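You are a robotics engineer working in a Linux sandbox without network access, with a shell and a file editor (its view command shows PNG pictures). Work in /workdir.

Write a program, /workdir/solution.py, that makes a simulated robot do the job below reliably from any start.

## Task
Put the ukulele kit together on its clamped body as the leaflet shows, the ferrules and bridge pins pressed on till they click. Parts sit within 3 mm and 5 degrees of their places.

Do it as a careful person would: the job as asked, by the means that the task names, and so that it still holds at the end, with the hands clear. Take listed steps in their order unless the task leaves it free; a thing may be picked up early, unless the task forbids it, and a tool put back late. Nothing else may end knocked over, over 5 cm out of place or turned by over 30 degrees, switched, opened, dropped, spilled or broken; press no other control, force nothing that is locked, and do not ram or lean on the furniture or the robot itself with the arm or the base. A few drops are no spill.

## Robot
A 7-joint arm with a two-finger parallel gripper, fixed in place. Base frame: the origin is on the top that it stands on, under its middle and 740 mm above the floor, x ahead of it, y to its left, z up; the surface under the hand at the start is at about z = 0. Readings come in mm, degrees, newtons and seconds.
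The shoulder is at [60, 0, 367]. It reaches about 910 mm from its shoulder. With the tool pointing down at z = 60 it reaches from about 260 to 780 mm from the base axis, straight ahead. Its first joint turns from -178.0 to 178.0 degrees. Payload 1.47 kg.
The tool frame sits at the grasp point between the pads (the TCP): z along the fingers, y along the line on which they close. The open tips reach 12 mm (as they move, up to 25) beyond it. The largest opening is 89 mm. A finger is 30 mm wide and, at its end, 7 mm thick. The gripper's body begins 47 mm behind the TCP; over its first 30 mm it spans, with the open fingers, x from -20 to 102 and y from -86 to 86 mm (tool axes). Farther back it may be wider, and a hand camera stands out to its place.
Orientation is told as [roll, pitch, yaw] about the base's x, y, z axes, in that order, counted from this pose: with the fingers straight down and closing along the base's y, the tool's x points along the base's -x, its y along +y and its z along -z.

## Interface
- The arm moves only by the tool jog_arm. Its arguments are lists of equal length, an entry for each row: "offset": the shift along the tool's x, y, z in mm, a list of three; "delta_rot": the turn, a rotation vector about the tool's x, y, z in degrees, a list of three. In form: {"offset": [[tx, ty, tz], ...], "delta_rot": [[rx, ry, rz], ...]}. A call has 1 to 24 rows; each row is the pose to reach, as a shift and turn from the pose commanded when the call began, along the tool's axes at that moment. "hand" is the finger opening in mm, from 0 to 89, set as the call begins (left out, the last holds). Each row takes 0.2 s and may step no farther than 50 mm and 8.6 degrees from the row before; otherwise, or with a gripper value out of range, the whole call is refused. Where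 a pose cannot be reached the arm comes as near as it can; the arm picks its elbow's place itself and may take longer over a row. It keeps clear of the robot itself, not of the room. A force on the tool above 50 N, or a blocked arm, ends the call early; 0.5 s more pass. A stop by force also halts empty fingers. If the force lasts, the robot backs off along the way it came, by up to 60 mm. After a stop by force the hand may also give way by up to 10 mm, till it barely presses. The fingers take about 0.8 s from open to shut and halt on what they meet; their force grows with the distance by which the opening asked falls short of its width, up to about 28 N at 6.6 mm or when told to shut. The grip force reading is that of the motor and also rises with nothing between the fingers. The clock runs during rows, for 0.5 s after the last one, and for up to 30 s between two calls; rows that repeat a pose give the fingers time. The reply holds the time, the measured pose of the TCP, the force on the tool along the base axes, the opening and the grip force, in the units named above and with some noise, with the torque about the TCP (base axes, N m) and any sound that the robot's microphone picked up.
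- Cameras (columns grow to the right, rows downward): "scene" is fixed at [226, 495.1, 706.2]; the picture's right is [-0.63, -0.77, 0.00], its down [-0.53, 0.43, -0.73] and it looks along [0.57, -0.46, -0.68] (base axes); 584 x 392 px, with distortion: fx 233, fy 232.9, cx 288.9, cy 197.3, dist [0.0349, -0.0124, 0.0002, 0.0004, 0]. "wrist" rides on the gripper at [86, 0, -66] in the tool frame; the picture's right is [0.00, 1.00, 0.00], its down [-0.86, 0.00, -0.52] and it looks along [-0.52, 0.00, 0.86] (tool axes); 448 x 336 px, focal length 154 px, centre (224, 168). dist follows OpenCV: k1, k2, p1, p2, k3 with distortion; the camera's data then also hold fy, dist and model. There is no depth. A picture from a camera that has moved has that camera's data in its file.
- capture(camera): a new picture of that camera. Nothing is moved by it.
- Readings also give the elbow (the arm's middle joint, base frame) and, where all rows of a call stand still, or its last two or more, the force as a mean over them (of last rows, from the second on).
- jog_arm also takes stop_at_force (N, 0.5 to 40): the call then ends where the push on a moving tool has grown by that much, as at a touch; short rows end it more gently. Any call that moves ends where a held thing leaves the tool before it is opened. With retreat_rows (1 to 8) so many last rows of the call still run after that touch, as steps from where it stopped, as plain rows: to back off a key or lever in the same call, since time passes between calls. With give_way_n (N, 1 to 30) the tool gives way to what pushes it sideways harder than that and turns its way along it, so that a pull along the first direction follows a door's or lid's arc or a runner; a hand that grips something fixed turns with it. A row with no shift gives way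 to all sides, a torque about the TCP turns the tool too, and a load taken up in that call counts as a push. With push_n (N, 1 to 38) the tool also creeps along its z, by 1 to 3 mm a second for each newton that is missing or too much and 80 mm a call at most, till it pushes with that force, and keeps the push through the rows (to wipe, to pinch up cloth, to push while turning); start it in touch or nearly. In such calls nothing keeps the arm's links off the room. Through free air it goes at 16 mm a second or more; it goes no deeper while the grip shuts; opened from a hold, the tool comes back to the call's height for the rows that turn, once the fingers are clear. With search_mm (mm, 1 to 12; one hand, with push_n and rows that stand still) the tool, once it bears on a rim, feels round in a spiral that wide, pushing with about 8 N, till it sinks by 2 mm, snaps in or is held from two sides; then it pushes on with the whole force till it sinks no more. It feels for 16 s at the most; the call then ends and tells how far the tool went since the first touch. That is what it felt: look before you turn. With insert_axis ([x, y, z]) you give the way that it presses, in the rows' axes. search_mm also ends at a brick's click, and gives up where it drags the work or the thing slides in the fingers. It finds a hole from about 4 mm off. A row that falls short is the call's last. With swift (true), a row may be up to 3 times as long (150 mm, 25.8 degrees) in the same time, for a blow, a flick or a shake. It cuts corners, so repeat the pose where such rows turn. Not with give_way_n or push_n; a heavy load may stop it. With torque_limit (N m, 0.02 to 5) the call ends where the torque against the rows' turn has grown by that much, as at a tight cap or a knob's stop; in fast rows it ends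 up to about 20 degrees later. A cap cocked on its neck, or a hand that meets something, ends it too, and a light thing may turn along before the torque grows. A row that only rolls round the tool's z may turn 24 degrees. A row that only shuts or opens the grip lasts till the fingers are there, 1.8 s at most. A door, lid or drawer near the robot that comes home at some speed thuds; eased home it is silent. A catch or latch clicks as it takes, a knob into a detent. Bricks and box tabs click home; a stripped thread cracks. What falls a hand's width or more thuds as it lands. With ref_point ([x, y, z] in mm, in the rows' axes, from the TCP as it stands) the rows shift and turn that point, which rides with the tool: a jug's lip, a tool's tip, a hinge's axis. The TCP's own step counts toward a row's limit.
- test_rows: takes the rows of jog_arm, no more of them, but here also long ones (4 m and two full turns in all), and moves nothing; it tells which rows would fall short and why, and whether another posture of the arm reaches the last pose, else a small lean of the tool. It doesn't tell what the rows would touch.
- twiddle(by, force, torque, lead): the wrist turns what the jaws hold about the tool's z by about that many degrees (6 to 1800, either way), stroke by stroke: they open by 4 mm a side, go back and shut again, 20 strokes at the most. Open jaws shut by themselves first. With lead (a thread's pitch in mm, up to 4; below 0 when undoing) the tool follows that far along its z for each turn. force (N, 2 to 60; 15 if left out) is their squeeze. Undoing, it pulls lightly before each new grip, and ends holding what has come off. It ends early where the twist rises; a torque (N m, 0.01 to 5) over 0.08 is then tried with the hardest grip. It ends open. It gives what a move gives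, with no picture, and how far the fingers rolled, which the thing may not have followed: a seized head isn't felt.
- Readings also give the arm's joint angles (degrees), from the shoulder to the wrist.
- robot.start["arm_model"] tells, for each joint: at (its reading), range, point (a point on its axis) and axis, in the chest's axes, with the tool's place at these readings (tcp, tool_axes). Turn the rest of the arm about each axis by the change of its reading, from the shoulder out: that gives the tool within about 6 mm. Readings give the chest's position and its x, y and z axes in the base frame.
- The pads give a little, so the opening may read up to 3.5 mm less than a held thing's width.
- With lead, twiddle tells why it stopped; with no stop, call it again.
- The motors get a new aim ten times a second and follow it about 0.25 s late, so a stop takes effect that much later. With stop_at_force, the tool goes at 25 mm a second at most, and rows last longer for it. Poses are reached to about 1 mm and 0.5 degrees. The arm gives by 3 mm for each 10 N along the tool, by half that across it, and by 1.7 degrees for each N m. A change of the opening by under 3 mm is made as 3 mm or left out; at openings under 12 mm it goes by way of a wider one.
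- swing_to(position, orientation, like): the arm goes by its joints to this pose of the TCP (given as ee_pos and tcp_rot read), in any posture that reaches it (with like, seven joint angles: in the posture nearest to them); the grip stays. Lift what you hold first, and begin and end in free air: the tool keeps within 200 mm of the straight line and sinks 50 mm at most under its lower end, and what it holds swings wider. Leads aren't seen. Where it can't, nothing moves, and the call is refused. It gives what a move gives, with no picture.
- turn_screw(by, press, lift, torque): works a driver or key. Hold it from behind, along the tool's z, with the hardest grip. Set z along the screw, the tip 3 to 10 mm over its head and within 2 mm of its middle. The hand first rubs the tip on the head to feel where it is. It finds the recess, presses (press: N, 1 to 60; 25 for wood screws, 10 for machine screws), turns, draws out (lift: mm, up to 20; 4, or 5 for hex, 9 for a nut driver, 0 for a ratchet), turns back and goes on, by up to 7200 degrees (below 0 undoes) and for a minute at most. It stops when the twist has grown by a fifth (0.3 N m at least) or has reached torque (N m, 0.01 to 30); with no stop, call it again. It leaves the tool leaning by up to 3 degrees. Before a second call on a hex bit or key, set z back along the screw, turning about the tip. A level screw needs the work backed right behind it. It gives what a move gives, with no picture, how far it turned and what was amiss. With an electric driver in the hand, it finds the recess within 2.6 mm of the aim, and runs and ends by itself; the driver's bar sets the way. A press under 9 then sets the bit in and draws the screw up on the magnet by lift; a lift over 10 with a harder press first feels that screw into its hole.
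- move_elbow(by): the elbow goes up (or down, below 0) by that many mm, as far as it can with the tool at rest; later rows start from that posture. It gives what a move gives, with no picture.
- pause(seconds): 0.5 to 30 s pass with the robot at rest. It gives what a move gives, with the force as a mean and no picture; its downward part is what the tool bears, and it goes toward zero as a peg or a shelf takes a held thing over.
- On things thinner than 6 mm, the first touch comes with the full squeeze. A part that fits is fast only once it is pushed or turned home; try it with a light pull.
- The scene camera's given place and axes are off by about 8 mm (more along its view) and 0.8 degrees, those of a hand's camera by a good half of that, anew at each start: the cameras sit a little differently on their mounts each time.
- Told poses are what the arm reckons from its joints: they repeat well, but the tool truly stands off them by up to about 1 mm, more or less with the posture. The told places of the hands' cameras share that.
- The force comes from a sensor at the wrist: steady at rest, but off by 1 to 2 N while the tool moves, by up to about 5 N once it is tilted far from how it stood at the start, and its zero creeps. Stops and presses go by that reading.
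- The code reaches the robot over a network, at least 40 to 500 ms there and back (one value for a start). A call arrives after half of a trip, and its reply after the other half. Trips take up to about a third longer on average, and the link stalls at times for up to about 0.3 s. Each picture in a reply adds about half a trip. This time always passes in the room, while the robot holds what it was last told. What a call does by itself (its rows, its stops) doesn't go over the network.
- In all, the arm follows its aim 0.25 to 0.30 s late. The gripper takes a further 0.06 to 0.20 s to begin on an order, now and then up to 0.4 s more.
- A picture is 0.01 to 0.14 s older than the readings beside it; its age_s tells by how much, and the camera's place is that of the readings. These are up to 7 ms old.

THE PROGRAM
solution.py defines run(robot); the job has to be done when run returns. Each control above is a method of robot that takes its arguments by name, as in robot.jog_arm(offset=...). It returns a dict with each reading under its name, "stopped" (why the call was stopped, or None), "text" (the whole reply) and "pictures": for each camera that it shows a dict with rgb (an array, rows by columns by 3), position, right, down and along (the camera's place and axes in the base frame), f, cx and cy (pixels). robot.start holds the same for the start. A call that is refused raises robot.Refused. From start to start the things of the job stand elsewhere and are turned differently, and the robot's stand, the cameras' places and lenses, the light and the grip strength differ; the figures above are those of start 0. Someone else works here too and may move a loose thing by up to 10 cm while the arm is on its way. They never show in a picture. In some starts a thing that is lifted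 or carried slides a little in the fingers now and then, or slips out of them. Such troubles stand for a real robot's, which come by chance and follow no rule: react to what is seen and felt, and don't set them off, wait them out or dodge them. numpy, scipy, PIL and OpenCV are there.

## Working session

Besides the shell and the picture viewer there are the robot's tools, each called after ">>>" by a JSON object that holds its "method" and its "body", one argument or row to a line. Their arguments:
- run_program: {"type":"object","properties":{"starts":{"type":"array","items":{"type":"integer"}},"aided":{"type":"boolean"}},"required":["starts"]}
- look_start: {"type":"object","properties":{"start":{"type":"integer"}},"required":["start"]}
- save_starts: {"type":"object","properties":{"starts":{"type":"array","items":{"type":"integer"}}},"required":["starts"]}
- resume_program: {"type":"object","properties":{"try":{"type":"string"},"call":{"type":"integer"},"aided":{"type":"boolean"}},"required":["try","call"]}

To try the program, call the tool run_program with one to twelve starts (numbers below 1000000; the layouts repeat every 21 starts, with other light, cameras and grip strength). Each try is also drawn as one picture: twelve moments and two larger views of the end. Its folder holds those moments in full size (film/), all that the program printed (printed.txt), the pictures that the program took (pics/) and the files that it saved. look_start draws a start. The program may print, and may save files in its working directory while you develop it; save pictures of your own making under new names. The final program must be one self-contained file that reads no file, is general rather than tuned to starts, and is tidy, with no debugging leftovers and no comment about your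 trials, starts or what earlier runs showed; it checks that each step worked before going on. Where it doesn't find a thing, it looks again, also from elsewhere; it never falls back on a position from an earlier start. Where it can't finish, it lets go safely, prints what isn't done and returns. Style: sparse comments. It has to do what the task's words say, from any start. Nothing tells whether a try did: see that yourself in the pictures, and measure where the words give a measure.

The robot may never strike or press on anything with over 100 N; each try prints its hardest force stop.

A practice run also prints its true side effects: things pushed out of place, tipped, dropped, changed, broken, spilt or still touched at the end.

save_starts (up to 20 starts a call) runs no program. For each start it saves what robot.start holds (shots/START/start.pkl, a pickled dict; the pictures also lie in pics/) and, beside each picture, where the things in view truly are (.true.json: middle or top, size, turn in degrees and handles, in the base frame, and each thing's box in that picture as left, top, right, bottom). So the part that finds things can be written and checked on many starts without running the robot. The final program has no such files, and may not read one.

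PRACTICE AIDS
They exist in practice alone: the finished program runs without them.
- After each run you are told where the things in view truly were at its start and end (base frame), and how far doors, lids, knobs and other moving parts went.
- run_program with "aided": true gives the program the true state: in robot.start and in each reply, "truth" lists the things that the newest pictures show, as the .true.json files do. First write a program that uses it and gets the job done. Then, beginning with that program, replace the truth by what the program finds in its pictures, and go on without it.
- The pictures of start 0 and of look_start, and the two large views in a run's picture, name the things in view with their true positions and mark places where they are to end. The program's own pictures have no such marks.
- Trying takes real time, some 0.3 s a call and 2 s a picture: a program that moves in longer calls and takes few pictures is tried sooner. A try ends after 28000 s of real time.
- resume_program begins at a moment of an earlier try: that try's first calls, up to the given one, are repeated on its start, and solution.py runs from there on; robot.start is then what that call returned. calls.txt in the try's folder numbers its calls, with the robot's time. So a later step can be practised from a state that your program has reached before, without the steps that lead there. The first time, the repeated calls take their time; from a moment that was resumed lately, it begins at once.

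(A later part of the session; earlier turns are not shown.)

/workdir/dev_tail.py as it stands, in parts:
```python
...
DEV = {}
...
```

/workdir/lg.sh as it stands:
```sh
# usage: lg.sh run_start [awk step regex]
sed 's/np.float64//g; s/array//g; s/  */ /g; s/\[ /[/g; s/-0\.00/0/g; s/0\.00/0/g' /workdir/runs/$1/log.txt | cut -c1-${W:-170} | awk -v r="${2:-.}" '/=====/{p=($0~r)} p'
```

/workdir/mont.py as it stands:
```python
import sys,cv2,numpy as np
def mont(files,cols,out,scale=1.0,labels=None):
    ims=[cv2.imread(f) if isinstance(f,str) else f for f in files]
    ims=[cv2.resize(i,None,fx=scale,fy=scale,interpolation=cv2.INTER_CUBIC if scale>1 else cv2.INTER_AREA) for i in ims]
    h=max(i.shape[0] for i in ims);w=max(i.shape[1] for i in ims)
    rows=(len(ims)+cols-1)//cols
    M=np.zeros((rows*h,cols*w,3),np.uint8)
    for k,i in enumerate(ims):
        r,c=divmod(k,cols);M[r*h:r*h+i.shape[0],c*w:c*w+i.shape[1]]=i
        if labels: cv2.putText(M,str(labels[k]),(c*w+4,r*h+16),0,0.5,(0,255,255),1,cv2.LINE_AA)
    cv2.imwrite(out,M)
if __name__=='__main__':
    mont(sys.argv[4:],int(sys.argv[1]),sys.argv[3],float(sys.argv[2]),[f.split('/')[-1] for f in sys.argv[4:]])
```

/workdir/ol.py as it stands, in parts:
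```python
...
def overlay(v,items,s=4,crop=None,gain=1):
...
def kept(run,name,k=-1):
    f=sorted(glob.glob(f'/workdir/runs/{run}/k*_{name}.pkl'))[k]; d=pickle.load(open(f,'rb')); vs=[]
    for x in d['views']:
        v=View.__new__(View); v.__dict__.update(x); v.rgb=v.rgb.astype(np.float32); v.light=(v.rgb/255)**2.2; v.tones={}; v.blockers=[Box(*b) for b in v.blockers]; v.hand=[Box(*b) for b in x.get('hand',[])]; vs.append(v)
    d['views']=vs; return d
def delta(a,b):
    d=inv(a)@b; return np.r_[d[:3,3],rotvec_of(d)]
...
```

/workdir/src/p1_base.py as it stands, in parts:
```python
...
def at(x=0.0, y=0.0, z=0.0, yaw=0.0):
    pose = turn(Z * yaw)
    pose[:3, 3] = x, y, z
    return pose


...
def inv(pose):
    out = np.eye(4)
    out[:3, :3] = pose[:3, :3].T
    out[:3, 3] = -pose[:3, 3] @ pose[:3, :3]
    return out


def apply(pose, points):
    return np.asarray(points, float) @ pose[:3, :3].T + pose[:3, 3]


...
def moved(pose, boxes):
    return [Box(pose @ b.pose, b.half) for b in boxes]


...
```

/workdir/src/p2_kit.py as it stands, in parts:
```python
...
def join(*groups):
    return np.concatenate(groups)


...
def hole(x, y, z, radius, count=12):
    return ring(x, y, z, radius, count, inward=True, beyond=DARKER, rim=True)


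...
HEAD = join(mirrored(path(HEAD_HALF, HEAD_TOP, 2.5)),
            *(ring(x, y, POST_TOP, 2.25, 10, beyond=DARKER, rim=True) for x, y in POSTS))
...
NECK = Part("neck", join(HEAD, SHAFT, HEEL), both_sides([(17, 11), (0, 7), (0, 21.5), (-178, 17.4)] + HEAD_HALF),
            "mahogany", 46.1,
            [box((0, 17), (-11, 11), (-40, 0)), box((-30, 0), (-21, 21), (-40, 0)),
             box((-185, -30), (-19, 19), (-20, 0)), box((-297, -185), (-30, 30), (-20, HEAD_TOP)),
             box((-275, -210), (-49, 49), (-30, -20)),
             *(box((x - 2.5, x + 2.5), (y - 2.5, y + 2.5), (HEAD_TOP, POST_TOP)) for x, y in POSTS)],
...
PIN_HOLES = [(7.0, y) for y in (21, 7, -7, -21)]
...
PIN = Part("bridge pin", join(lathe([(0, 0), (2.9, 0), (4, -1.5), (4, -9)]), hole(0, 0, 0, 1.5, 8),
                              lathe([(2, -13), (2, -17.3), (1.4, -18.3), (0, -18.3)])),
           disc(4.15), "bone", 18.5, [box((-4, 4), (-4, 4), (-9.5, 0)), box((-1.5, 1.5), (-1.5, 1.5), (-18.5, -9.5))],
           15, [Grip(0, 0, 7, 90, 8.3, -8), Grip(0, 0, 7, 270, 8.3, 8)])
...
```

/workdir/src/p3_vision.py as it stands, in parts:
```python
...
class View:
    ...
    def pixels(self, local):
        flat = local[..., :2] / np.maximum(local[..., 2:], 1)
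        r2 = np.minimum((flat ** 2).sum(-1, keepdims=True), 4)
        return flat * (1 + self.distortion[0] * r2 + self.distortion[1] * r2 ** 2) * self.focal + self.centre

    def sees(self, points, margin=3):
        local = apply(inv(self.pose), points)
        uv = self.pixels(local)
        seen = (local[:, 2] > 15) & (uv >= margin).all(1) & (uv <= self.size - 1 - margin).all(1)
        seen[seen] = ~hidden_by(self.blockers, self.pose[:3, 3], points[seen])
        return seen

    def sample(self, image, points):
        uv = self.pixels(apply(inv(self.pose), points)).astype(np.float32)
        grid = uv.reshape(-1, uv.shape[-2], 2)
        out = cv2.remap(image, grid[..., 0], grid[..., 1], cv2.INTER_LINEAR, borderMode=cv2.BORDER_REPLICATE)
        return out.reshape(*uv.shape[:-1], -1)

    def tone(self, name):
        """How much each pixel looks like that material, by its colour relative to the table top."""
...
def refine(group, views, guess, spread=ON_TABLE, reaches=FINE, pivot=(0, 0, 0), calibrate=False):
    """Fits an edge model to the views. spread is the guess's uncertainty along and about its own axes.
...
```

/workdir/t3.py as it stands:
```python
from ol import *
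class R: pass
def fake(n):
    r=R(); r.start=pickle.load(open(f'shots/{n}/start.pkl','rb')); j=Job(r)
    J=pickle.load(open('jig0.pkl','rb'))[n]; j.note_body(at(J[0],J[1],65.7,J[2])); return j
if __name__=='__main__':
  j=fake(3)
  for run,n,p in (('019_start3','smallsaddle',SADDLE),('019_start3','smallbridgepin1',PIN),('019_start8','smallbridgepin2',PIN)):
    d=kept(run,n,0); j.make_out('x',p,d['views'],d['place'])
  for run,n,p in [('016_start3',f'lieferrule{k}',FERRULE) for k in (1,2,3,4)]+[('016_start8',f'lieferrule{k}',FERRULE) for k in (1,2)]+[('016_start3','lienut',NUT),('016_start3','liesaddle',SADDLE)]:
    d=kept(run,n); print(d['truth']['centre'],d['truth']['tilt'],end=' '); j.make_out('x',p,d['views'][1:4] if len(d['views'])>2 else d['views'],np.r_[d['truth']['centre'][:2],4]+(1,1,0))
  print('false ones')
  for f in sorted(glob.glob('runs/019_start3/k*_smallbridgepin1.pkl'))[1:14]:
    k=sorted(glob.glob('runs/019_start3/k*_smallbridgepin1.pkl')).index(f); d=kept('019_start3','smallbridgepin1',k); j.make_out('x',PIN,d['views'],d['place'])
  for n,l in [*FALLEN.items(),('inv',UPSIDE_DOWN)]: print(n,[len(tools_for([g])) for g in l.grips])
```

```bash
cd /workdir && W=150 sh lg.sh 023_start29 'ferrule [34]' | grep -v '^ push' | grep -v straighten | head -75
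```

```text
===== ferrule 3 557.1
choose 0.01 (0, 0, 6.8, 90, 13.2, 0, 0, None) 195 [-13.00 365.00 41.00 114.00 0 0] [62.00 503.00 87.00 118.00 0 0]
source 1.0 0.8 321 [0.13 -0.20 -0.15 0 0 0.02] [396.14 -104.11 13.27]
item 0.9 87 0.84 [-0.06 -0.06 0.01 -0.01 0 0]
at [0.46 -0.14 0.70 -0.20 -0.20 0.09] [0.40 -0.50 -0.10]
closed 13.2 27.7 [0.30 -0.20 0.20]
in hand 0.97 31 [0.10 -0.07 0 0 0.01 0]
in hand 0.97 31 [-0.01 -0.01 0 0 0.02 0]
socket 0.83 158 [0.14 0.26 0.23] [1.16 -3.09 0.73 0.03 -0.05 0.51]
gauge 0.69 [0.40 -0.20 0.50]
settled (0, 0) [0.06 0.04 -0.40 -0.11 -0.26 -0.04]
down [0.53 0.21 9.30 0.09 0.14 -0.04] [0 0.30 0]
down [0.53 0.21 1.70 0.09 0.14 -0.04] [-0.10 0 0]
down [0.26 0.24 0.30 -0.11 -0.26 -0.04] [0.10 0.10 0.30]
 !! 659.8 ['heard: snap'] 6.0 [295.0, 441.9, 92.9]
press 30 6.0 -0.88
===== ferrule 4 667.1
choose 0.01 (0, 0, 6.8, 60, 13.2, 0, 0, None) 195 [-20 374.00 41.00 90 0 0] [65.00 488.00 87.00 84.00 0 0]
source 0.99 0.78 366 [-0.16 0.07 -0.04 0 0 -0.01] [395.98 -104.02 13.22]
item 0.84 88 0.89 [-0.15 0.07 0 -0.01 0 0]
at [0.08 -0.07 0.15 -0.30 0 -0.01] [0.50 0 0]
closed 12.8 28.0 [0.70 0 0.10]
in hand 0.97 30 [0.08 -0.07 0 0 0.06 0]
in hand 0.97 30 [0.01 -0.01 0 0.01 0.09 -0.01]
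socket 0.38 226 [0.21 0.18 0.25] [0.53 -0.66 -0.80 -0.01 0.09 0.68]
gauge 1.17 [0.70 -0.30 0.40]
settled (0, 0) [0.40 0.59 -0.10 0.08 -0.15 -0.03]
down [0 -0.31 15.00 0.08 -0.15 -0.03] [0.20 0 0.10]
in hand 0.97 30 [-0.05 -0.07 0 0.01 0.01 -0.01]
settled (0, 0) [0.20 -0.61 0.15 -0.22 0.50 -0.04]
down [-1.00 -0.32 15.15 -0.22 0.50 -0.04] [0 0.80 0]
in hand 0.97 30 [0 -0.02 0 0.01 0.03 -0.01]
settled (-0.8, 0) [-0.50 -0.90 0.13 0.13 -0.15 -0.03]
down [-0.30 0.09 15.03 0.13 -0.15 -0.03] [0.10 0 0.40]
in hand 0.97 30 [-0.01 -0.01 0 0.01 0 -0.01]
settled (0.8, 0) [0.29 0.50 0.04 0.14 -0.15 -0.03]
down [0.49 -0.29 15.04 0.14 -0.15 -0.03] [0 0.30 0]
in hand 0.97 30 [0 0.02 0 0 0 0]
settled (0, 0.8) [0.35 -0.47 0.35 -0.35 0.02 -0.03]
down [-0.44 -0.07 15.05 -0.35 0.02 -0.03] [0 0 0.20]
in hand 0.97 30 [0.02 0.01 0 0 -0.02 0]
settled (0, -0.8) [-0.71 0.61 -0.67 0.17 -0.05 -0.13]
down [-0.62 0.41 15.23 0.17 -0.05 -0.13] [0.10 -0.30 0.30]
in hand 0.97 30 [-0.01 -0.02 0 0 -0.01 0]
settled (-1.6, 0) [-0.92 -1.29 0.04 0.16 -0.04 -0.13]
down [-0.02 0.10 15.14 0.16 -0.04 -0.13] [-0.40 0.10 0.20]
in hand 0.97 30 [-0.02 -0.02 0 0 -0.05 0]
settled (1.6, 0) [0.89 1.35 -0.33 -0.36 0.15 -0.13]
down [-0.41 0.16 15.17 -0.36 0.15 -0.13] [0 0 0.20]
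in hand 0.93 30 [-0.01 0 0 0 -0.07 0]
settled (-2.5, 0) [-1.47 -1.88 0.17 0.11 0.12 -0.14]
down [-0.20 0.37 15.17 0.06 0.03 -0.13] [0.30 -0.30 0.10]
in hand 0.97 30 [0 -0.01 0 0.01 -0.08 -0.01]
settled (2.5, 0) [1.24 1.92 0.17 0 0.08 -0.04]
down [-0.31 -0.15 14.87 0 0.08 -0.04] [0.20 0 0.50]
in hand 0.93 30 [-0.01 0.03 0 0 -0.05 0]
TROUBLE the ferrule 4 would not go in
put down [-33.00 442.00 28.00 123.00 0 0] [429.53 -241.91 8.07]
sightings [429.53 -241.91 0] [[430.0, -246.0, 4.0]]
make out [431.53 -245.91 4.00] 0.71 (True, False, ([429.14, -243.70, 9.00]), 37) []
choose 0.0 (0, 0, 6.8, 30, 13.2, 0, 0, None) 135 [-33.00 442.00 28.00 56.00 0 0] [65.00 488.00 87.00 54.00 0 0]
 unwind [-35.5, -15.3, -0.8, 124.0, -0.3, 71.0, 0.1] [381.40 -237.90 380.30]
source 0.4 0.0 87 [-0.61 -1.01 0.01 0 0 -3.24] [429.88 -242.78 9.01]
TROUBLE the ferrule 4 is not where it was
sightings [429.14 -243.70 0] [[499.0, -280.0, 4.0]]
make out [501.14 -283.70 4.00] 0.75 (True, False, ([499.40, -280.14, 9.00]), 7) []
choose 0.45 (0, 0, 6.8, 30, 13.2, 0, 0, None) 150 [-33.00 521.00 28.00 39.00 0 0] [65.00 488.00 87.00 54.00 0 0]
source 0.76 0.7 87 [-0.31 0 0 0 0 0.12] [499.69 -280.26 9.00]
at [-0.40 -0.09 0.33 0 -0.10 0.21] [0.40 -0.10 -0.10]
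closed 13.2 27.7 [0.50 -0.40 0.30]
 !! short ((3.324335276441442), (0.33559029312591854)) [38.8, 33.3, 33.2, 114.5, -27.9, 39.6, 149.5] [0.60 0 0.50]
in hand 0.97 32 [-0.04 -0.04 0 -0.01 0.05 0.01]
in hand 0.91 32 [0 0.01 0 0 0.06 0]
socket 0.37 240 [0.19 0.09 0.22] [1.92 -2.48 0.88 0.02 -0.01 -0.10]
gauge 0.93 [0.30 -0.10 0.60]
```

```bash
cd /workdir && for s in 29 30 31 32 33 34 35 36 37 38 39 40; do echo -n "$s: "; W=150 sh lg.sh 023_start$s 'neck|ferrule|fret|nut' | grep '^socket\|^in place neck\|^in place fret' | sed 's/\[[^]]*\] \[/[/' | awk '/socket/{gsub(/[][]/,""); printf "S%.2f(%.1f,%.1f,%.1f) ", $2,$4,$5,$9} /in place/{gsub(/[][]/,""); printf "P%.2f(%.1f,%.1f,%.1f) ", $4,$6,$7,$11}' | cut -c1-260; echo; done
```

```text
29: S1.00(0.2,0.1,0.1) P0.98(-0.8,0.3,-0.2) S0.78(0.8,-1.2,0.3) S0.72(-0.0,-2.2,0.3) S0.83(1.2,-3.1,0.5) S0.38(0.5,-0.7,0.7) S0.37(1.9,-2.5,-0.1) S0.49(2.1,-1.9,1.3) S0.85(1.3,-1.5,0.7) P0.99(1.4,-2.0,0.8) P0.87(1.6,-1.5,0.5) S0.91(-0.3,-1.1,0.2) 

30: S0.98(-0.2,-0.6,-0.1) P0.96(-0.7,-0.0,-0.5) S0.81(-0.8,-2.5,0.4) S0.86(-0.9,-2.3,0.3) S0.27(-0.6,-0.6,-1.2) S0.86(-0.4,-2.4,0.3) S0.92(0.1,-1.9,0.3) S0.85(-0.0,-0.8,0.3) P0.89(0.1,-0.8,0.6) S0.85(0.2,-0.0,0.0) 

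31: S1.00(0.3,-0.3,0.0) P0.98(-0.5,0.2,-0.6) S0.84(0.4,-3.0,0.4) S0.87(-0.5,-2.2,0.3) S0.91(-0.8,-1.6,0.2) S0.83(-0.5,-0.7,-0.1) S0.92(-0.1,-0.7,0.1) P0.95(-0.4,-0.3,0.0) S0.90(0.2,-0.9,0.1) 

32: S0.95(-0.5,-0.2,-0.1) P0.80(-0.8,-0.2,0.0) S0.88(-0.5,-0.1,-0.0) S0.88(-0.4,-0.1,0.1) S0.88(-0.6,0.4,0.1) S0.84(-0.7,0.6,-0.1) S0.86(-0.3,0.5,-0.0) P0.92(-0.9,0.1,-0.2) S0.91(-0.1,0.2,0.1) 

33: S1.00(0.1,-0.2,-0.0) P0.96(-0.7,0.2,-0.7) S0.81(0.5,-2.6,0.5) S0.84(0.1,-1.2,0.2) S0.89(0.9,-0.6,0.1) S0.88(0.9,-0.7,0.1) S0.85(0.7,-0.1,0.2) P0.92(0.7,-0.4,0.4) S0.87(0.2,0.4,0.1) 

34: S0.99(0.2,0.0,-0.0) P0.79(-0.2,0.0,0.3) S0.88(0.1,0.0,-0.2) S0.88(0.3,0.7,-0.2) S0.87(-0.1,-0.5,-0.0) S0.94(0.0,-0.3,0.0) S0.86(1.2,-0.3,0.1) S0.90(0.2,0.7,0.1) P0.93(0.2,0.6,0.0) S0.92(-0.5,-0.5,0.0) 

35: S0.98(0.0,0.1,0.1) P0.87(-0.3,0.1,0.1) S0.88(0.9,-0.2,-0.1) S0.78(0.9,-0.0,-0.0) S0.86(0.4,-0.2,0.1) S0.89(0.3,-0.3,0.1) S0.65(-0.3,-0.6,0.3) P0.38(1.1,1.4,-2.2) S0.34(0.8,0.0,0.4) P0.94(-0.3,-0.1,-0.3) S0.87(-0.3,-0.9,0.1) 

36: S0.98(0.3,0.1,-0.1) P0.98(-0.8,0.3,-0.6) S0.84(0.7,-2.1,0.5) S0.81(0.4,-1.8,0.5) S0.89(0.1,-1.6,0.3) S0.91(0.2,-2.4,0.6) S0.88(-0.4,-0.9,0.6) P0.91(-0.6,-0.8,0.6) S0.86(-0.2,-0.3,0.1) 

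37: S1.00(0.1,-0.3,-0.1) P0.93(-0.5,-0.2,-0.5) S0.85(-0.3,-1.6,0.2) S0.91(-0.4,-2.4,0.5) S0.86(-0.2,-1.7,0.2) S0.81(-0.5,-1.1,0.3) S0.89(0.5,-1.6,0.2) S0.88(0.8,-0.8,0.4) P0.86(0.7,-1.0,0.3) S0.84(-0.2,-0.9,0.1) 

38: S0.99(0.2,-0.1,-0.1) P0.98(-0.5,0.3,-0.8) S0.81(0.1,-3.3,0.7) S0.76(-0.1,-3.4,0.3) S0.89(-0.5,-3.1,0.5) S0.76(0.2,-3.0,0.6) S0.79(-0.5,-1.7,0.7) P0.81(-0.3,-1.4,0.7) S0.81(0.0,-0.8,0.2) 

39: S0.98(0.4,0.0,0.0) P0.90(-0.7,-0.2,0.5) S0.88(1.1,1.3,-0.4) S0.79(0.4,1.2,-0.2) S0.91(0.2,0.5,-0.2) S0.83(0.6,0.5,-0.1) S0.90(0.7,0.2,-0.1) P0.96(0.8,0.2,-0.2) S0.91(-0.1,-0.4,0.0) 

40: S0.97(0.2,0.1,-0.1) P0.90(0.0,0.4,-0.3) S0.84(0.3,-0.4,0.1) S0.79(0.0,0.4,-0.0) S0.90(0.7,-0.3,-0.0) S0.86(0.5,1.4,-0.2) S0.89(0.6,0.2,-0.2) P0.88(0.0,0.4,0.0) S0.83(-0.1,-0.4,-0.0) 
```

```bash
cd /workdir && W=140 sh lg.sh 023_start30 'pin 3' | grep -v '^ push' | grep -v straighten | grep -v '^ \[' | head -30;  W=140 sh lg.sh 023_start30 'pin 3' | grep -v '^ push' | grep -v straighten | grep -v '^ \[' | grep -A32 'would not go' | cut -c1-200
```

```text
===== bridge pin 3 1639.2
choose 0.07 (0, 0, 7, 90, 8.3, -8, 0, None) 195 [-86.00 301.00 42.00 177.00 0 0] [-47.00 223.00 103.00 182.00 0 0]
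source 1.0 0.79 163 [-0.17 -0.22 -0.24 0 0 0.03] [168.29 -350.41 12.83]
item 0.88 56 0.74 [-0.15 0 0.01 0.01 0.01 0]
at [0.07 -0.01 -0.15 -0.30 0 -0.05] [0.50 0.30 0.70]
closed 8.0 27.9 [0.50 0.20 0.60]
in hand 1.0 24 [-0.22 -0.03 0 -0.04 0.05 0.03]
 !! short ((55.95984020255873), (0.3011645350611258)) [-78.1, -45.0, 41.7, 174.0, 37.4, 49.5, -27.4] [0.50 0.30 0.60]
in hand 0.58 24 [-0.49 0.08 0 -0.04 0.45 0.03]
socket 0.89 271 [0.06 0.19 0.35] [0.08 0.71 0.22 0.02 0.01 -0.01]
gauge 0.3 [0.20 0.30 1.00]
settled (0, 0) [0.03 -0.01 0.60 -0.12 0 0.09]
down [0.10 0.06 9.80 -0.12 0 0.09] [-0.35 -0.07 0.60]
in hand 0.79 24 [1.31 0.06 0 -0.01 -0.51 0.01]
settled (0, 0) [-0.64 -0.27 -0.15 0.27 -0.32 -0.01]
down [-0.36 0.59 8.65 0.27 -0.32 -0.01] [-0.21 -0.35 0.90]
in hand 0.71 24 [-0.11 -0.05 0 0.02 -0.33 -0.02]
settled (-0.8, 0) [0 -0.76 0.25 0.14 0.41 -0.01]
down [0.07 0.54 8.55 0.14 0.41 -0.01] [0.07 -0.21 0.90]
in hand 0.79 24 [0.02 0.05 0 0 -0.35 0]
settled (0.8, 0) [0.66 0.02 0.32 -0.31 -0.39 -0.01]
down [0.07 0.87 8.46 -0.01 0.11 -0.01] [-0.21 -0.07 0.70]
in hand 0.67 24 [-0.89 -0.11 0 -0.03 -0.47 0.02]
settled (0, 0.8) [0.80 -0.18 -0.10 -0.08 -0.13 -0.01]
down [-0.28 0.42 9.31 0.02 -0.13 -0.01] [-0.14 0.28 1.40]
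in hand 0.75 24 [0.44 -0.01 0 0.01 -0.52 -0.01]
settled (0, -0.8) [-0.69 0.12 -0.28 0.10 0.08 -0.01]
down [0.50 0.09 9.03 0.20 -0.01 -0.01] [1.27 1.56 1.00]
in hand 0.75 24 [0.16 0.14 0 -0.05 -0.54 0.04]
settled (-1.6, 0) [0.23 -1.64 0.21 -0.44 0.02 -0.01]
TROUBLE the bridge pin 3 would not go in
put down [37.00 464.00 38.00 233.00 0 3.00] [430.58 287.69 20.07]
sightings [430.58 287.69 0] [[431.0, 282.0, 4.0], [531.0, 148.0, 70.0], [265.0, 112.0, 17.0], [533.0, 112.0, 63.0]]
make out [506.58 171.69 49.85] 0.53 None []
make out [258.58 109.69 4.00] 0.53 None []
sightings [430.58 287.69 0] [[507.0, 172.0, 50.0], [477.0, 144.0, 50.0], [541.0, 84.0, 50.0], [571.0, 114.0, 50.0]]
make out [506.58 169.69 49.85] 0.53 None []
make out [504.58 175.69 4.00] 0.53 None []
make out [478.58 151.69 4.00] 0.6 (False, False, ([478.51, 155.75, 8.15]), -46) []
choose 1.61 (3.25, 0, 7.9, 180, 8.3, 11.75, 0, None) 0 [22.00 442.00 27.00 292.00 0 -8.00] True
 !! 2038.7 [] stopped in row 7: the force on the tool passed its limit at 52 N (the 19.2 [470.7, 167.8, 69.7]
TROUBLE the hand met something on its way
sightings [484.88 149.04 0] [[503.0, 171.0, 50.0], [469.0, 95.0, 79.0], [533.0, 89.0, 63.0], [539.0, 83.0, 50.0]]
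make out [506.88 171.04 49.85] 0.53 (False, False, ([504.27, 165.34, 54.00]), 48) []
choose 2.26 ((9.25), 0, (7.9), 270, (18.5), -11, 2.1, None) 0 [22.00 477.00 72.00 115.00 0 0] True
source 0.57 0.49 60 [1.29 0.44 0 0 0 -8.25] [504.81 166.59 53.99]
at [0.09 -0.18 -0.35 0.10 0 -0.03] [0.60 0.80 1.00]
closed 16.8 27.7 [-1.30 -2.10 1.50]
 !! short ((5.165861443065336), (0.5504726825158204)) [25.4, 27.2, -3.4, 126.5, 3.0, 26.6, 70.1] [-2.00 -4.20 -1.30]
 !! 2103.6 [] stopped in row 3: the held thing left the tool; the commanded pose is 0.0 [492.3, 206.3, 114.4]
TROUBLE it slipped out of the fingers
sightings [494.72 192.68 0] [[475.0, 91.0, 79.0], [489.0, 77.0, 79.0], [507.0, 171.0, 50.0], [475.0, 139.0, 50.0]]
make out [470.72 92.68 79.02] 0.53 None []
make out [462.72 100.68 13.11] 0.53 None []
make out [488.72 74.68 79.02] 0.53 None []
make out [472.72 92.68 79.02] 0.53 None []
make out [508.72 172.68 49.85] 0.53 None []
make out [486.72 146.68 49.85] 0.53 None []
sightings [494.72 192.68 0] [[509.0, 177.0, 50.0], [425.0, 287.0, 4.0], [255.0, 417.0, 4.0], [273.0, 119.0, 4.0]]
make out [430.72 290.68 4.00] 0.53 None []
make out [254.72 424.68 4.00] 0.53 None []
make out [230.72 400.68 4.00] 0.53 None []
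TROUBLE the bridge pin 3 was not found
```

```bash
cd /workdir && ls runs/023_start30 | grep -n 'pin' | tail -52 | tr '\n' ' ' | sed 's/.pkl//g; s/[0-9]*://g'; cat > t2.py <<'E'
exec(open('ol.py').read())
fs=sorted(glob.glob('runs/023_start30/k*_bridgepin_hand.pkl'))
n0=int(sorted(glob.glob('runs/023_start30/k*_bridgepin3_src.pkl'))[0].split('/k')[-1][:3])
ks=[i for i,f in enumerate(fs) if int(f.split('/k')[-1][:3])>n0][:8]
ims=[]
for k in [ks[0]-1]+ks[:7]:
    d=kept('023_start30','bridgepin_hand',k); v=d['views'][0]
    ims.append(overlay(v,[(PIN.edges,v.tool@d['before'])],s=5,crop=(190,205,66,66)))
cv2.imwrite('v/a.png',np.vstack([np.hstack(ims[i:i+4]) for i in (0,4)]))
E
python3 t2.py
```

```text
k074_widebridgepin1 k075_smallbridgepin1 k076_bridgepin1_src k077_fold1bridgepin k078_bridgepin_hand k079_bridgepin_hand k080_bridgepin_hand k081_bridgepin1_sock k082_bridgepin2_src k083_bridgepin_hand k084_bridgepin_hand k085_bridgepin2_sock k086_bridgepin_hand k087_bridgepin3_src k088_bridgepin_hand k089_bridgepin_hand k090_bridgepin3_sock k091_bridgepin_hand k092_bridgepin_hand k093_bridgepin_hand k094_bridgepin_hand k095_bridgepin_hand k096_bridgepin_hand k097_bridgepin_hand k098_bridgepin_hand k099_bridgepin_hand k100_bridgepin_hand k101_widebridgepin3 k102_smallbridgepin3 k103_smallbridgepin3 k104_widebridgepin3 k105_smallbridgepin3 k106_smallbridgepin3 k107_smallbridgepin3 k108_widebridgepin3 k109_smallbridgepin3 k110_bridgepin3_src k111_widebridgepin3 k112_smallbridgepin3 k113_smallbridgepin3 k114_smallbridgepin3 k115_smallbridgepin3 k116_smallbridgepin3 k117_smallbridgepin3 k118_widebridgepin3 k119_smallbridgepin3 k120_smallbridgepin3 k121_smallbridgepin3 k122_bridgepin4_src k123_bridgepin_hand k124_bridgepin_hand k125_bridgepin4_sock 
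```

View /workdir/v/a.png

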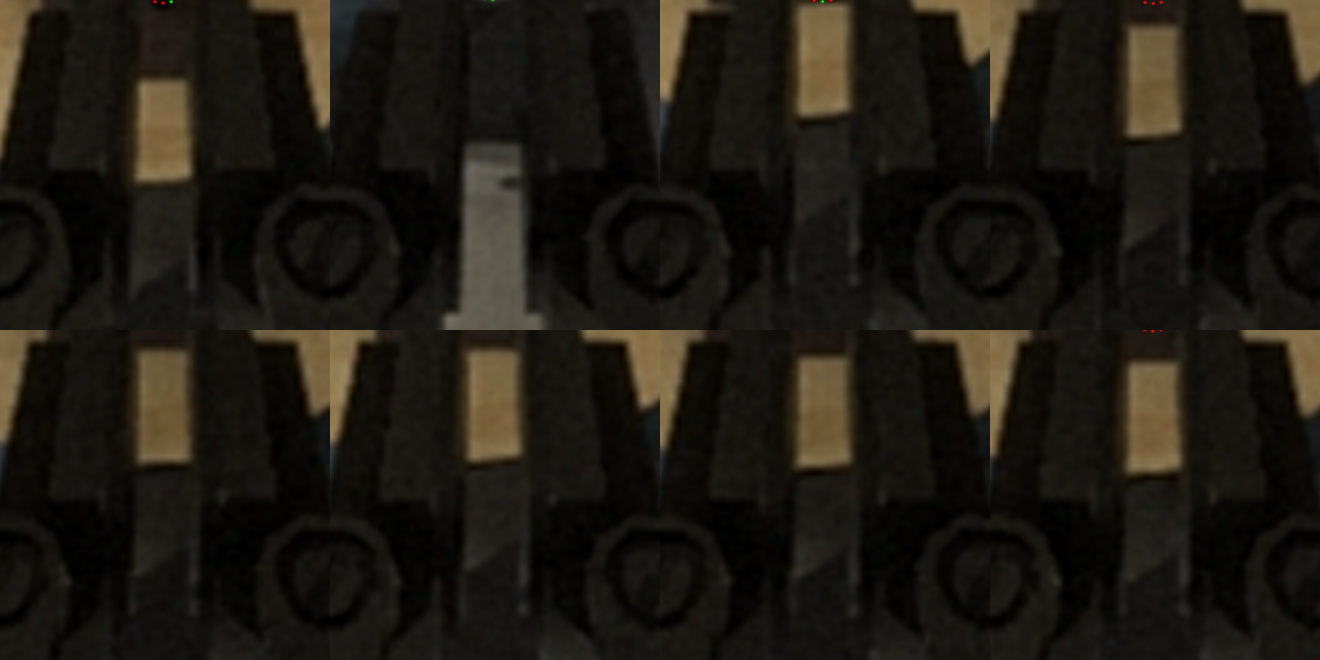

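```bash
cd /workdir && sed -i 's/s=5,crop=(190,205,66,66)/s=6,crop=(199,165,50,50)/' t2.py && python3 t2.py
```

```text
(no output)
```

View /workdir/v/a.png

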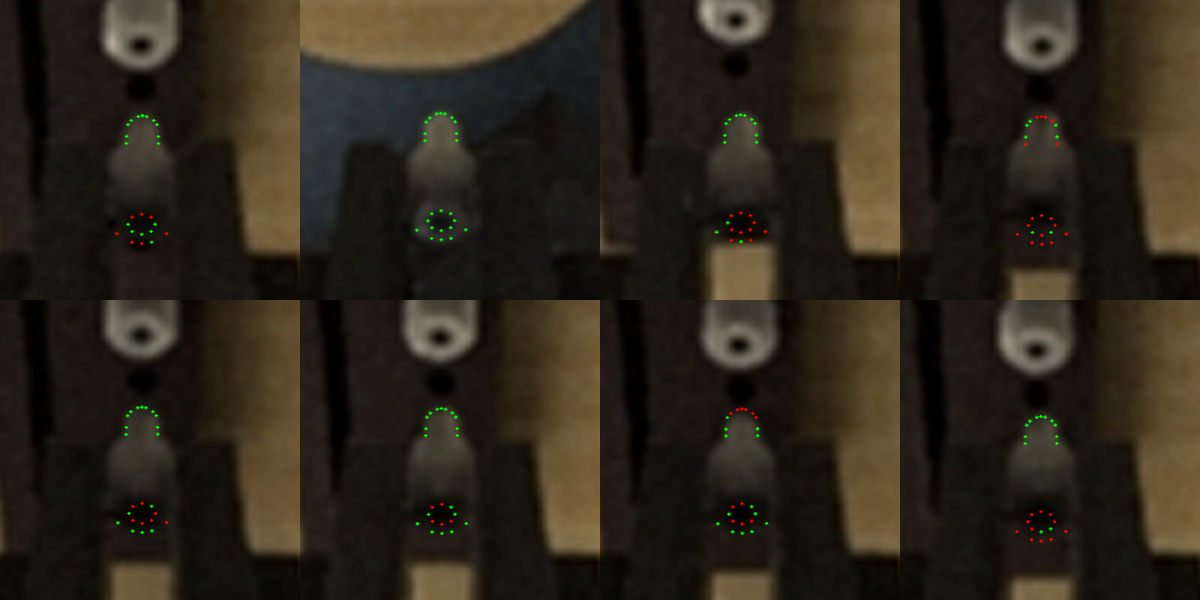

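```bash
cd /workdir && W=140 sh lg.sh 023_start30 'pin 3' | grep '^down\|^settled\|^in hand\|^gauge' | tail -14 | cut -c1-60;  W=140 sh lg.sh 023_start30 'pin 2' | grep '^down\|^settled\|^in hand\|^gauge\|^socket' | cut -c1-70; cat > t2.py <<'E'
exec(open('ol.py').read())
d=kept('023_start30','bridgepin3_sock',0); base=d['base']; seat=base@at(7,-7,9.5); H0=kept('023_start30','bridgepin_hand',-12)
fs=sorted(glob.glob('runs/023_start30/k*_bridgepin_hand.pkl'))
for k,f in enumerate(fs):
    n=int(f.split('/k')[-1][:3])
    if not 88<=n<=100: continue
    d=kept('023_start30','bridgepin_hand',k); v=d['views'][0]
    tip=apply(d['before'],(0,0,-18.3))
    f=refine(join(*(hole(x,y,0,2.2,16) for x,y in PIN_HOLES[2:3])),[v],base,(1.5,1.5,.01,.01,.01,.01),pivot=(7,-7,0))
    print(n,'tip in tool',tip,'hole',delta(base,f.pose)[:2],round(f.share,2),f.count,'tool in seat',apply(inv(seat),v.tool[:3,3]), 'tip in seat',apply(inv(seat)@v.tool,tip))
E
python3 t2.py
```

```text
down [0.50 0.09 9.03 0.20 -0.01 -0.01] [1.27 1.56 1.00]
in hand 0.75 24 [0.16 0.14 0 -0.05 -0.54 0.04]
settled (-1.6, 0) [0.23 -1.64 0.21 -0.44 0.02 -0.01]
down [0.23 0.71 9.83 -0.34 0.02 -0.01] [-0.07 0.35 0.20]
in hand 0.79 24 [0.41 0.01 0 -0.02 0.24 0.01]
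settled (1.6, 0) [-0.12 1.48 -0.06 0.41 0 -0.01]
down [-0.26 0.02 9.64 0.41 0 -0.01] [-0.07 -0.07 -0.10]
in hand 0.62 24 [-1.21 0.07 0 -0.02 -0.28 0.02]
settled (-2.5, 0) [-0.20 -2.51 -0.03 -0.18 0.08 -0.11]
down [-0.13 0.20 10.17 -0.18 0.08 -0.11] [-0.14 0 -0.40]
in hand 0.58 24 [-0.19 -0.06 0 0.01 -0.44 -0.01]
settled (2.5, 0) [-0.10 2.68 -0.30 0.08 -0.01 -0.11]
down [0.05 0.04 10 0.08 -0.01 -0.11] [0.14 0.14 0.10]
in hand 0.62 24 [-0.23 -0.08 0 -0.03 -0.19 0.02]
in hand 1.0 24 [0.04 0.03 0 0 -0.22 0]
in hand 0.75 24 [-0.25 0.02 0 -0.01 -0.06 0.01]
socket 0.84 263 [0.06 0.21 0.35] [0.03 0.58 0.43 0.02 0.01 -0.08]
gauge -0.66 [0.60 0.10 1.00]
settled (0, 0) [-0.26 0.25 -0.22 0.10 -0.21 0.23]
down [0.17 0.04 7.98 0.10 -0.01 0.23] [0.21 -0.07 0.80]
in hand 0.75 24 [0.14 -0.01 0 0.04 -0.58 -0.03]
settled (0, 0) [0.48 -0.43 0.23 -0.18 0.13 -0.17]
down [0.12 0.07 7.83 -0.18 0.13 -0.17] [-0.07 -0.50 0.80]
88 tip in tool [ 7.83 -0.1  36.76] hole [-0.2   0.21] 1.0 16 tool in seat [ -0.11 -25.91 119.73] tip in seat [  0.14 -18.2   82.95]
89 tip in tool [ 7.68 -0.11 36.61] hole [-0.31  0.2 ] 0.81 16 tool in seat [ 0.16 -8.22 39.37] tip in seat [ 0.32 -0.65  2.74]
91 tip in tool [ 7.43 -0.01 36.58] hole [ 0.34 -0.27] 0.56 16 tool in seat [ 0.01 -7.16 35.64] tip in seat [ 0.31  0.47 -0.9 ]
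92 tip in tool [ 8.28  0.05 37.46] hole [-0.13 -0.23] 0.75 16 tool in seat [ 0.25 -8.81 35.93] tip in seat [-0.1  -0.1  -1.42]
93 tip in tool [ 8.11 -0.01 37.39] hole [-0.06 -0.67] 0.69 16 tool in seat [-0.11 -8.88 35.63] tip in seat [ 0.12 -0.73 -1.74]
94 tip in tool [ 8.03  0.04 37.4 ] hole [-0.   -0.26] 0.56 16 tool in seat [-0.02 -7.82 35.82] tip in seat [ 0.1   0.65 -1.48]
95 tip in tool [ 7.24 -0.06 36.81] hole [0.41 0.04] 0.62 16 tool in seat [ 0.87 -7.63 35.34] tip in seat [ 1.03  0.33 -1.32]
96 tip in tool [ 7.43 -0.08 37.1 ] hole [-0.18 -0.77] 0.94 16 tool in seat [-0.53 -9.28 35.5 ] tip in seat [-0.55 -0.71 -1.35]
97 tip in tool [ 7.41  0.08 37.2 ] hole [ 0.22 -0.93] 0.81 16 tool in seat [  0.01 -10.59  34.6 ] tip in seat [ 0.19 -1.64 -2.26]
98 tip in tool [ 7.78  0.09 37.47] hole [-0.18 -0.14] 0.94 16 tool in seat [-0.32 -7.38 35.87] tip in seat [-0.22  1.74 -1.3 ]
99 tip in tool [ 6.8   0.17 36.66] hole [-0.02 -0.35] 0.94 16 tool in seat [ -0.28 -10.62  35.33] tip in seat [-0.17 -2.32 -1.02]
100 tip in tool [ 6.54  0.11 36.53] hole [0.26 1.27] 0.75 16 tool in seat [-0.09 -4.47 34.86] tip in seat [ 0.09  3.86 -1.3 ]
```

```bash
cd /workdir && W=100 sh lg.sh 023_start30 'pin 3' | grep '^down\|^ push' | head -22; echo;  W=100 sh lg.sh 023_start30 'pin 2' | grep '^down\|^ push\|!!' | head -24
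```

```text
down [0.10 0.06 9.80 -0.12 0 0.09] [-0.35 -0.07 0.60]
 push 1.2 0.3 [0 -0.10] [-0.30 0.90 2.60] 8.0
 push 2.4 1.2 [-0.20 0.10] [-1.10 1.20 4.70] 8.0
 push 3.09 1.6 [-0.20 0.50] [-1.30 0.40 6.00] 8.0
 push 3.69 1.6 [-0.20 0.50] [-1.40 0.20 6.00] 8.0
 push 4.29 2.1 [-0.30 0.40] [1.20 1.50 6.20] 8.0
down [-0.36 0.59 8.65 0.27 -0.32 -0.01] [-0.21 -0.35 0.90]
 push 1.2 0.2 [0.10 -0.10] [-0.70 0.80 2.90] 8.0
 push 2.4 0.8 [-0.40 -0.40] [0.40 -0.10 3.60] 8.0
 push 3.42 0.9 [-0.30 -0.20] [-1.30 -1.80 4.70] 8.0
 push 4.11 1.3 [-0.40 -0.20] [-0.10 -0.40 6.50] 8.0
down [0.07 0.54 8.55 0.14 0.41 -0.01] [0.07 -0.21 0.90]
 push 1.2 0.2 [0 -0.10] [-0.80 0.80 3.10] 8.0
 push 2.37 0.8 [0 0.30] [-1.40 -0.50 4.50] 8.0
 push 3.12 0.9 [-0.10 0] [0.90 1.30 5.30] 8.0
 push 3.72 1.3 [0.10 0.20] [-2.00 -1.10 7.10] 8.0
down [0.07 0.87 8.46 -0.01 0.11 -0.01] [-0.21 -0.07 0.70]
 push 1.2 0.2 [0 -0.10] [-0.70 0.60 2.70] 8.0
 push 2.4 0.7 [-0.20 0.10] [1.20 0.70 3.90] 8.0
 push 3.33 0.8 [0 0.40] [-1.00 -1.70 4.50] 8.0
 push 4.08 1.4 [-0.20 0.30] [0.60 1.20 7.00] 8.0
down [-0.28 0.42 9.31 0.02 -0.13 -0.01] [-0.14 0.28 1.40]

down [0.17 0.04 7.98 0.10 -0.01 0.23] [0.21 -0.07 0.80]
 push 1.2 0.2 [0.10 0] [-0.70 0.40 2.80] 8.4
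 push 2.4 0.8 [-0.10 -0.30] [1.30 0.70 3.40] 8.4
 push 3.48 1.0 [0.10 -0.20] [-1.10 -0.20 5.10] 8.4
 push 4.08 1.3 [-0.10 0] [0.20 0.40 6.20] 8.4
down [0.12 0.07 7.83 -0.18 0.13 -0.17] [-0.07 -0.50 0.80]
 push 1.2 0.2 [0 0] [-0.90 0.70 2.70] 8.4
 push 2.4 1.1 [0 0.20] [-1.80 0.10 5.70] 8.4
 push 3.0 1.2 [-0.20 0.10] [0.80 1.20 5.10] 8.4
 push 3.6 1.6 [0 0.20] [-1.80 0.80 7.30] 8.4
 push 1.2 0.0 [0 0] [-0.90 1.10 3.50] 8.4
 push 2.4 0.2 [0 0.10] [-1.60 0.20 5.40] 8.4
 push 3.6 0.9 [-0.20 0.10] [0.30 1.70 6.10] 8.4
 push 4.8 1.8 [-0.20 0.20] [0.30 -0.20 6.90] 8.4
 push 6.0 2.3 [-0.30 0.10] [-0.50 0.70 10.80] 8.4
 push 7.2 4.5 [-0.20 0.20] [0.70 -1.60 5.90] 8.4
 !! 1633.3 ['heard: snap'] 8.4 [221.3, -172.9, 102.5]
 push 8.4 6.2 [0 0.30] [0.80 -0.30 6.10] 8.4
```

```bash
cd /workdir && cat > t7.py <<'E'
import re,glob,sys
for f in sorted(glob.glob(f'runs/{sys.argv[1]}_*/log.txt')):
    L=open(f).read().split('====='); out=[]
    for sec in L:
        if 'bridge pin' not in sec.split('\n')[0]: continue
        for att in sec.split('\nsettled')[1:]:
            dn=re.findall(r'\ndown \[\s*(\S+)\s+(\S+)\s+(\S+)',att); ps=re.findall(r'push (\S+) (\S+) \[.*?\] \[\s*\S+\s+\S+\s+(\S+)\]',att)
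            if not dn: continue
            t=next((p[1] for p in ps if float(p[2])>6),ps[-1][1] if ps else '-')
            out.append(f"{float(dn[-1][2]):.1f}-{t}{'*' if 'snap' in att else ''}")
    print(f.split('/')[1][-2:],' '.join(out))
E
python3 t7.py 023
```

```text
29 7.9-1.4* 7.9-1.7* 8.2-1.8* 7.9-2.4*
30 7.7-2.2* 8.0-1.3 7.8-1.6* 9.8-2.1 8.7-1.3 8.6-1.3 8.5-1.4 9.3-1.7 9.0-1.4 9.8-3.0 9.6-0.1 10.2-0.2 10.0-0.1 8.1-1.6*
31 8.1-1.7* 7.6-1.4* 9.5-3.2* 7.8-1.8*
32 7.5-1.2* 8.2-1.8* 8.0-2.2* 8.5-2.7*
33 7.8-1.4* 7.8-1.3* 8.3-1.8* 8.7-2.3*
34 
35 
36 7.9-1.4* 7.6-1.2* 8.0-1.7* 9.2-2.9*
37 8.1-1.5* 7.6-2.0* 7.8-1.5* 8.4-2.2*
38 8.1-1.8* 9.3-3.2* 8.7-2.5* 7.8-1.5*
39 7.8-1.4* 7.9-2.3* 7.9-1.3* 7.7-2.0*
40 8.1-1.6* 7.9-1.9* 7.6-1.1* 7.5-1.2*
```

```bash
cd /workdir && cat > t2.py <<'E'
from t3 import *
j=fake(9); DEV['verbose']=0
fs=sorted(glob.glob('runs/023_start30/k*_smallbridgepin3.pkl')); ims=[]
for n in (119,107,109):
    k=[i for i,f in enumerate(fs) if f'k{n}' in f][0]; d=kept('023_start30','smallbridgepin3',k); row=[]
    for v in d['views']:
        uv=v.pixels(apply(inv(v.pose),d['place'][None]))[0]
        im=overlay(v,[],s=4,crop=(uv[0]-40,uv[1]-30,80,60)); row.append(im)
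    ims.append(np.hstack(row+[row[0]*0]*(3-len(row))))
cv2.imwrite('v/a.png',np.vstack(ims))
E
python3 t2.py
```

```text
(no output)
```

View /workdir/v/a.png

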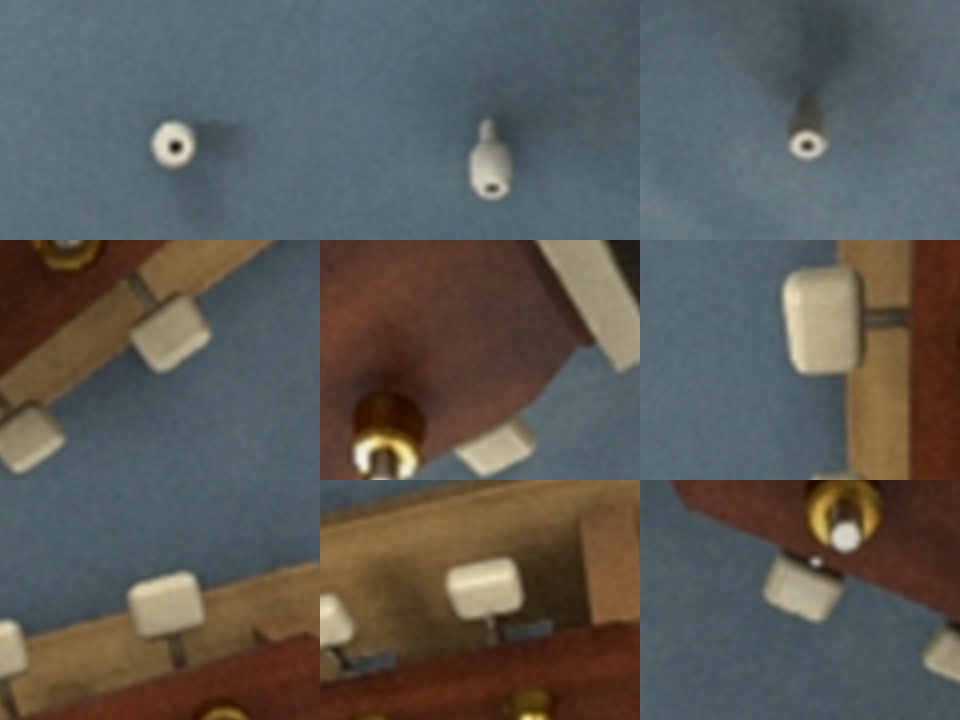

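```bash
cd /workdir && cat > t2.py <<'E'
from t3 import *
vs=[]
for n in (102,105,106,107,109,115,116,117):
    fs=sorted(glob.glob('runs/023_start30/k*_smallbridgepin3.pkl'))
    k=[i for i,f in enumerate(fs) if f'k{n}' in f][0]; vs+=kept('023_start30','smallbridgepin3',k)['views']
N=kept('023_start30','ferrule4_sock')['base']
for v in vs: v.blockers=v.hand
f=refine(HEAD,vs,N,(2,2,.5,.1,.1,.5),pivot=(-240,0,0)); N=f.pose; print(f.share,N[:3,3])
# carve: bone-tone consistency on a voxel grid
xs,ys,zs=np.arange(-285,-200,1.),np.arange(-60,61,1.),np.arange(-40,0,1.)
G=np.stack(np.meshgrid(xs,ys,zs,indexing='ij'),-1); W=apply(N,G.reshape(-1,3)); acc=[]
for v in vs:
    s=v.sample(v.tone('bone'),W.reshape(len(xs),-1,3)).ravel(); v.blockers=v.hand+moved(N,NECK.boxes[2:4]); s[~v.sees(W)]=np.nan; acc.append(s)
m=np.nanpercentile(acc,12,axis=0).reshape(G.shape[:3])>0.4
from scipy.ndimage import label
l,n=label(m)
for i in range(1,n+1):
    p=G[l==i]
    if len(p)>100: print(len(p),p.min(0),p.max(0),p.mean(0))
E
python3 t2.py 2>&1 | grep -v Warn
```

```text
  return fnb._ureduce(a,
0.8033962264150943 [354.21 -40.9   65.79]
2479 [-266.  -50.  -36.] [-251.  -39.  -10.] [-258.36  -43.98  -22.19]
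803 [-265.   39.  -28.] [-252.   51.  -13.] [-258.61   45.2   -19.8 ]
1712 [-264.  -28.  -40.] [-245.  -13.  -27.] [-254.57  -22.59  -35.77]
2534 [-224.  -50.  -35.] [-208.  -39.  -11.] [-215.71  -43.98  -22.37]
1069 [-223.   39.  -30.] [-209.   51.  -13.] [-215.79   44.87  -20.29]
1322 [-218.  -28.  -40.] [-201.  -14.  -27.] [-207.75  -23.01  -35.42]
```

```bash
cd /workdir && W=170 sh lg.sh 023_start32 'saddle' | grep -v '^ push' | grep -v '^ \[' | head -48
```

```text
===== saddle 1319.8
choose 17.07 (0, 23, 6, 270, 3, 0, 0.0, None) 0 [9.00 116.00 48.00 304.00 0 40] True
 straighten 0 [39.00 -34.00 -74.00 169.00 -17.00 63.00 -140] [11.00 -16.00 -37.00 169.00 7.00 61.00 -160]
 straighten 332.33 [35.00 -65.00 -39.00 146.00 2.00 110 -111.00] [3.00 -49.00 -20 145.00 11.00 113.00 -138.00]
source 0.95 0.77 472 [0.29 0.02 0.67 0 0 0.02] [222.63 106.60 13.64]
item 1.0 102 1.0 [-0.41 0.13 0 0 0 -0.28]
at [0.55 -0.17 0.13 -0.11 0 0.14] [-0.70 -0.20 -1.20]
closed 3.1 25.4 [-0.50 -0.10 -1.30]
 straighten 351.34 [88.00 -45.00 -101.00 94.00 -15.00 50 -50] [113.00 -22.00 -140 94.00 27.00 52.00 -75.00]
put down [-24.00 640 36.00 234.00 0 40] [671.25 -246.73 12.84]
 straighten 268.17 [127.00 -26.00 -147.00 78.00 -6.00 72.00 -42.00] [-30 23.00 2.00 77.00 8.00 72.00 -50]
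sightings [671.25 -246.73 0] [[571.0, -331.0, 50.0], [517.0, -329.0, 79.0], [507.0, -341.0, 79.0], [695.0, -237.0, 4.0]]
make out [569.25 -334.73 49.94] 0.56 (False, False, ([585.97, -347.39, 48.94]), -135) []
choose 7.97 (10, 0, 2.8, 180, 53.8, -13, 0, None) 0 [-34.00 630 72.00 259.00 0 -44.00] True
source 0.44 -0.11 66 [7.09 -0.92 0.01 0 0 10.50] [580.30 -351.75 48.95]
TROUBLE the saddle is not where it was
sightings [581.72 -351.63 0] [[600.0, -364.0, 50.0], [522.0, -328.0, 79.0], [568.0, -330.0, 50.0], [656.0, -258.0, 4.0]]
make out [597.72 -363.63 49.94] 0.53 None []
make out [575.72 -339.63 49.94] 0.53 None []
make out [517.72 -329.63 78.85] 0.53 None []
make out [567.72 -335.63 49.94] 0.53 None []
 straighten 0 [3.00 32.00 -36.00 103.00 13.00 44.00 44.00] [-23.00 27.00 -6.00 103.00 -10 44.00 58.00]
sightings [581.72 -351.63 0] [[598.0, -364.0, 50.0], [572.0, -338.0, 50.0], [504.0, -344.0, 79.0], [516.0, -334.0, 79.0]]
make out [501.72 -345.63 78.85] 0.53 None []
make out [491.72 -323.63 74.76] 0.53 None []
TROUBLE the saddle was not found
sightings [581.72 -351.63 0] [[508.0, -400.0, 50.0], [534.0, -426.0, 50.0], [500.0, -350.0, 79.0], [516.0, -334.0, 79.0]]
make out [507.72 -401.63 49.94] 0.53 None []
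make out [531.72 -423.63 49.94] 0.53 None []
make out [535.72 -427.63 49.94] 0.59 (False, False, ([524.91, -409.23, 48.92]), -135) []
choose 0.22 (10, 0, 2.8, 180, 53.8, -13, 0, None) 0 [-43.00 618.00 68.00 268.00 0 0] True
source 0.54 0.52 137 [-3.05 -1.40 -0.01 0 0 0.20] [526.08 -406.09 48.91]
at [-0.18 0.26 -0.27 -0.10 -0.10 0.12] [-0.50 -0.70 -1.30]
closed 58.1 27.7 [-0.20 -0.80 -0.90]
TROUBLE the fingers did not get hold of the saddle
sightings [521.84 -410.34 0] [[566.0, -334.0, 50.0], [518.0, -330.0, 79.0], [594.0, -362.0, 50.0], [504.0, -396.0, 50.0]]
make out [567.84 -334.34 49.94] 0.53 None []
make out [517.84 -328.34 78.85] 0.53 None []
make out [597.84 -364.34 49.94] 0.53 None []
make out [571.84 -340.34 49.94] 0.53 None []
sightings [521.84 -410.34 0] [[506.0, -396.0, 50.0], [502.0, -346.0, 79.0], [538.0, -428.0, 50.0], [518.0, -330.0, 79.0]]
make out [505.84 -396.34 49.94] 0.53 None []
make out [511.84 -380.34 13.09] 0.53 None []
make out [499.84 -346.34 78.85] 0.53 None []
make out [535.84 -426.34 49.94] 0.55 (False, False, ([524.63, -408.99, 48.93]), -136) []
choose 2.22 (10, 0, 2.8, 180, 53.8, -13, 0, None) 0 [-43.00 618.00 68.00 268.00 0 0] True
source 0.65 0.5 137 [-3.05 -1.29 -0.02 0 0 0.58] [525.91 -405.94 48.91]
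at [0.25 0.56 0.13 -0.10 -0.10 0.04] [-0.90 -0.60 -1.40]
```

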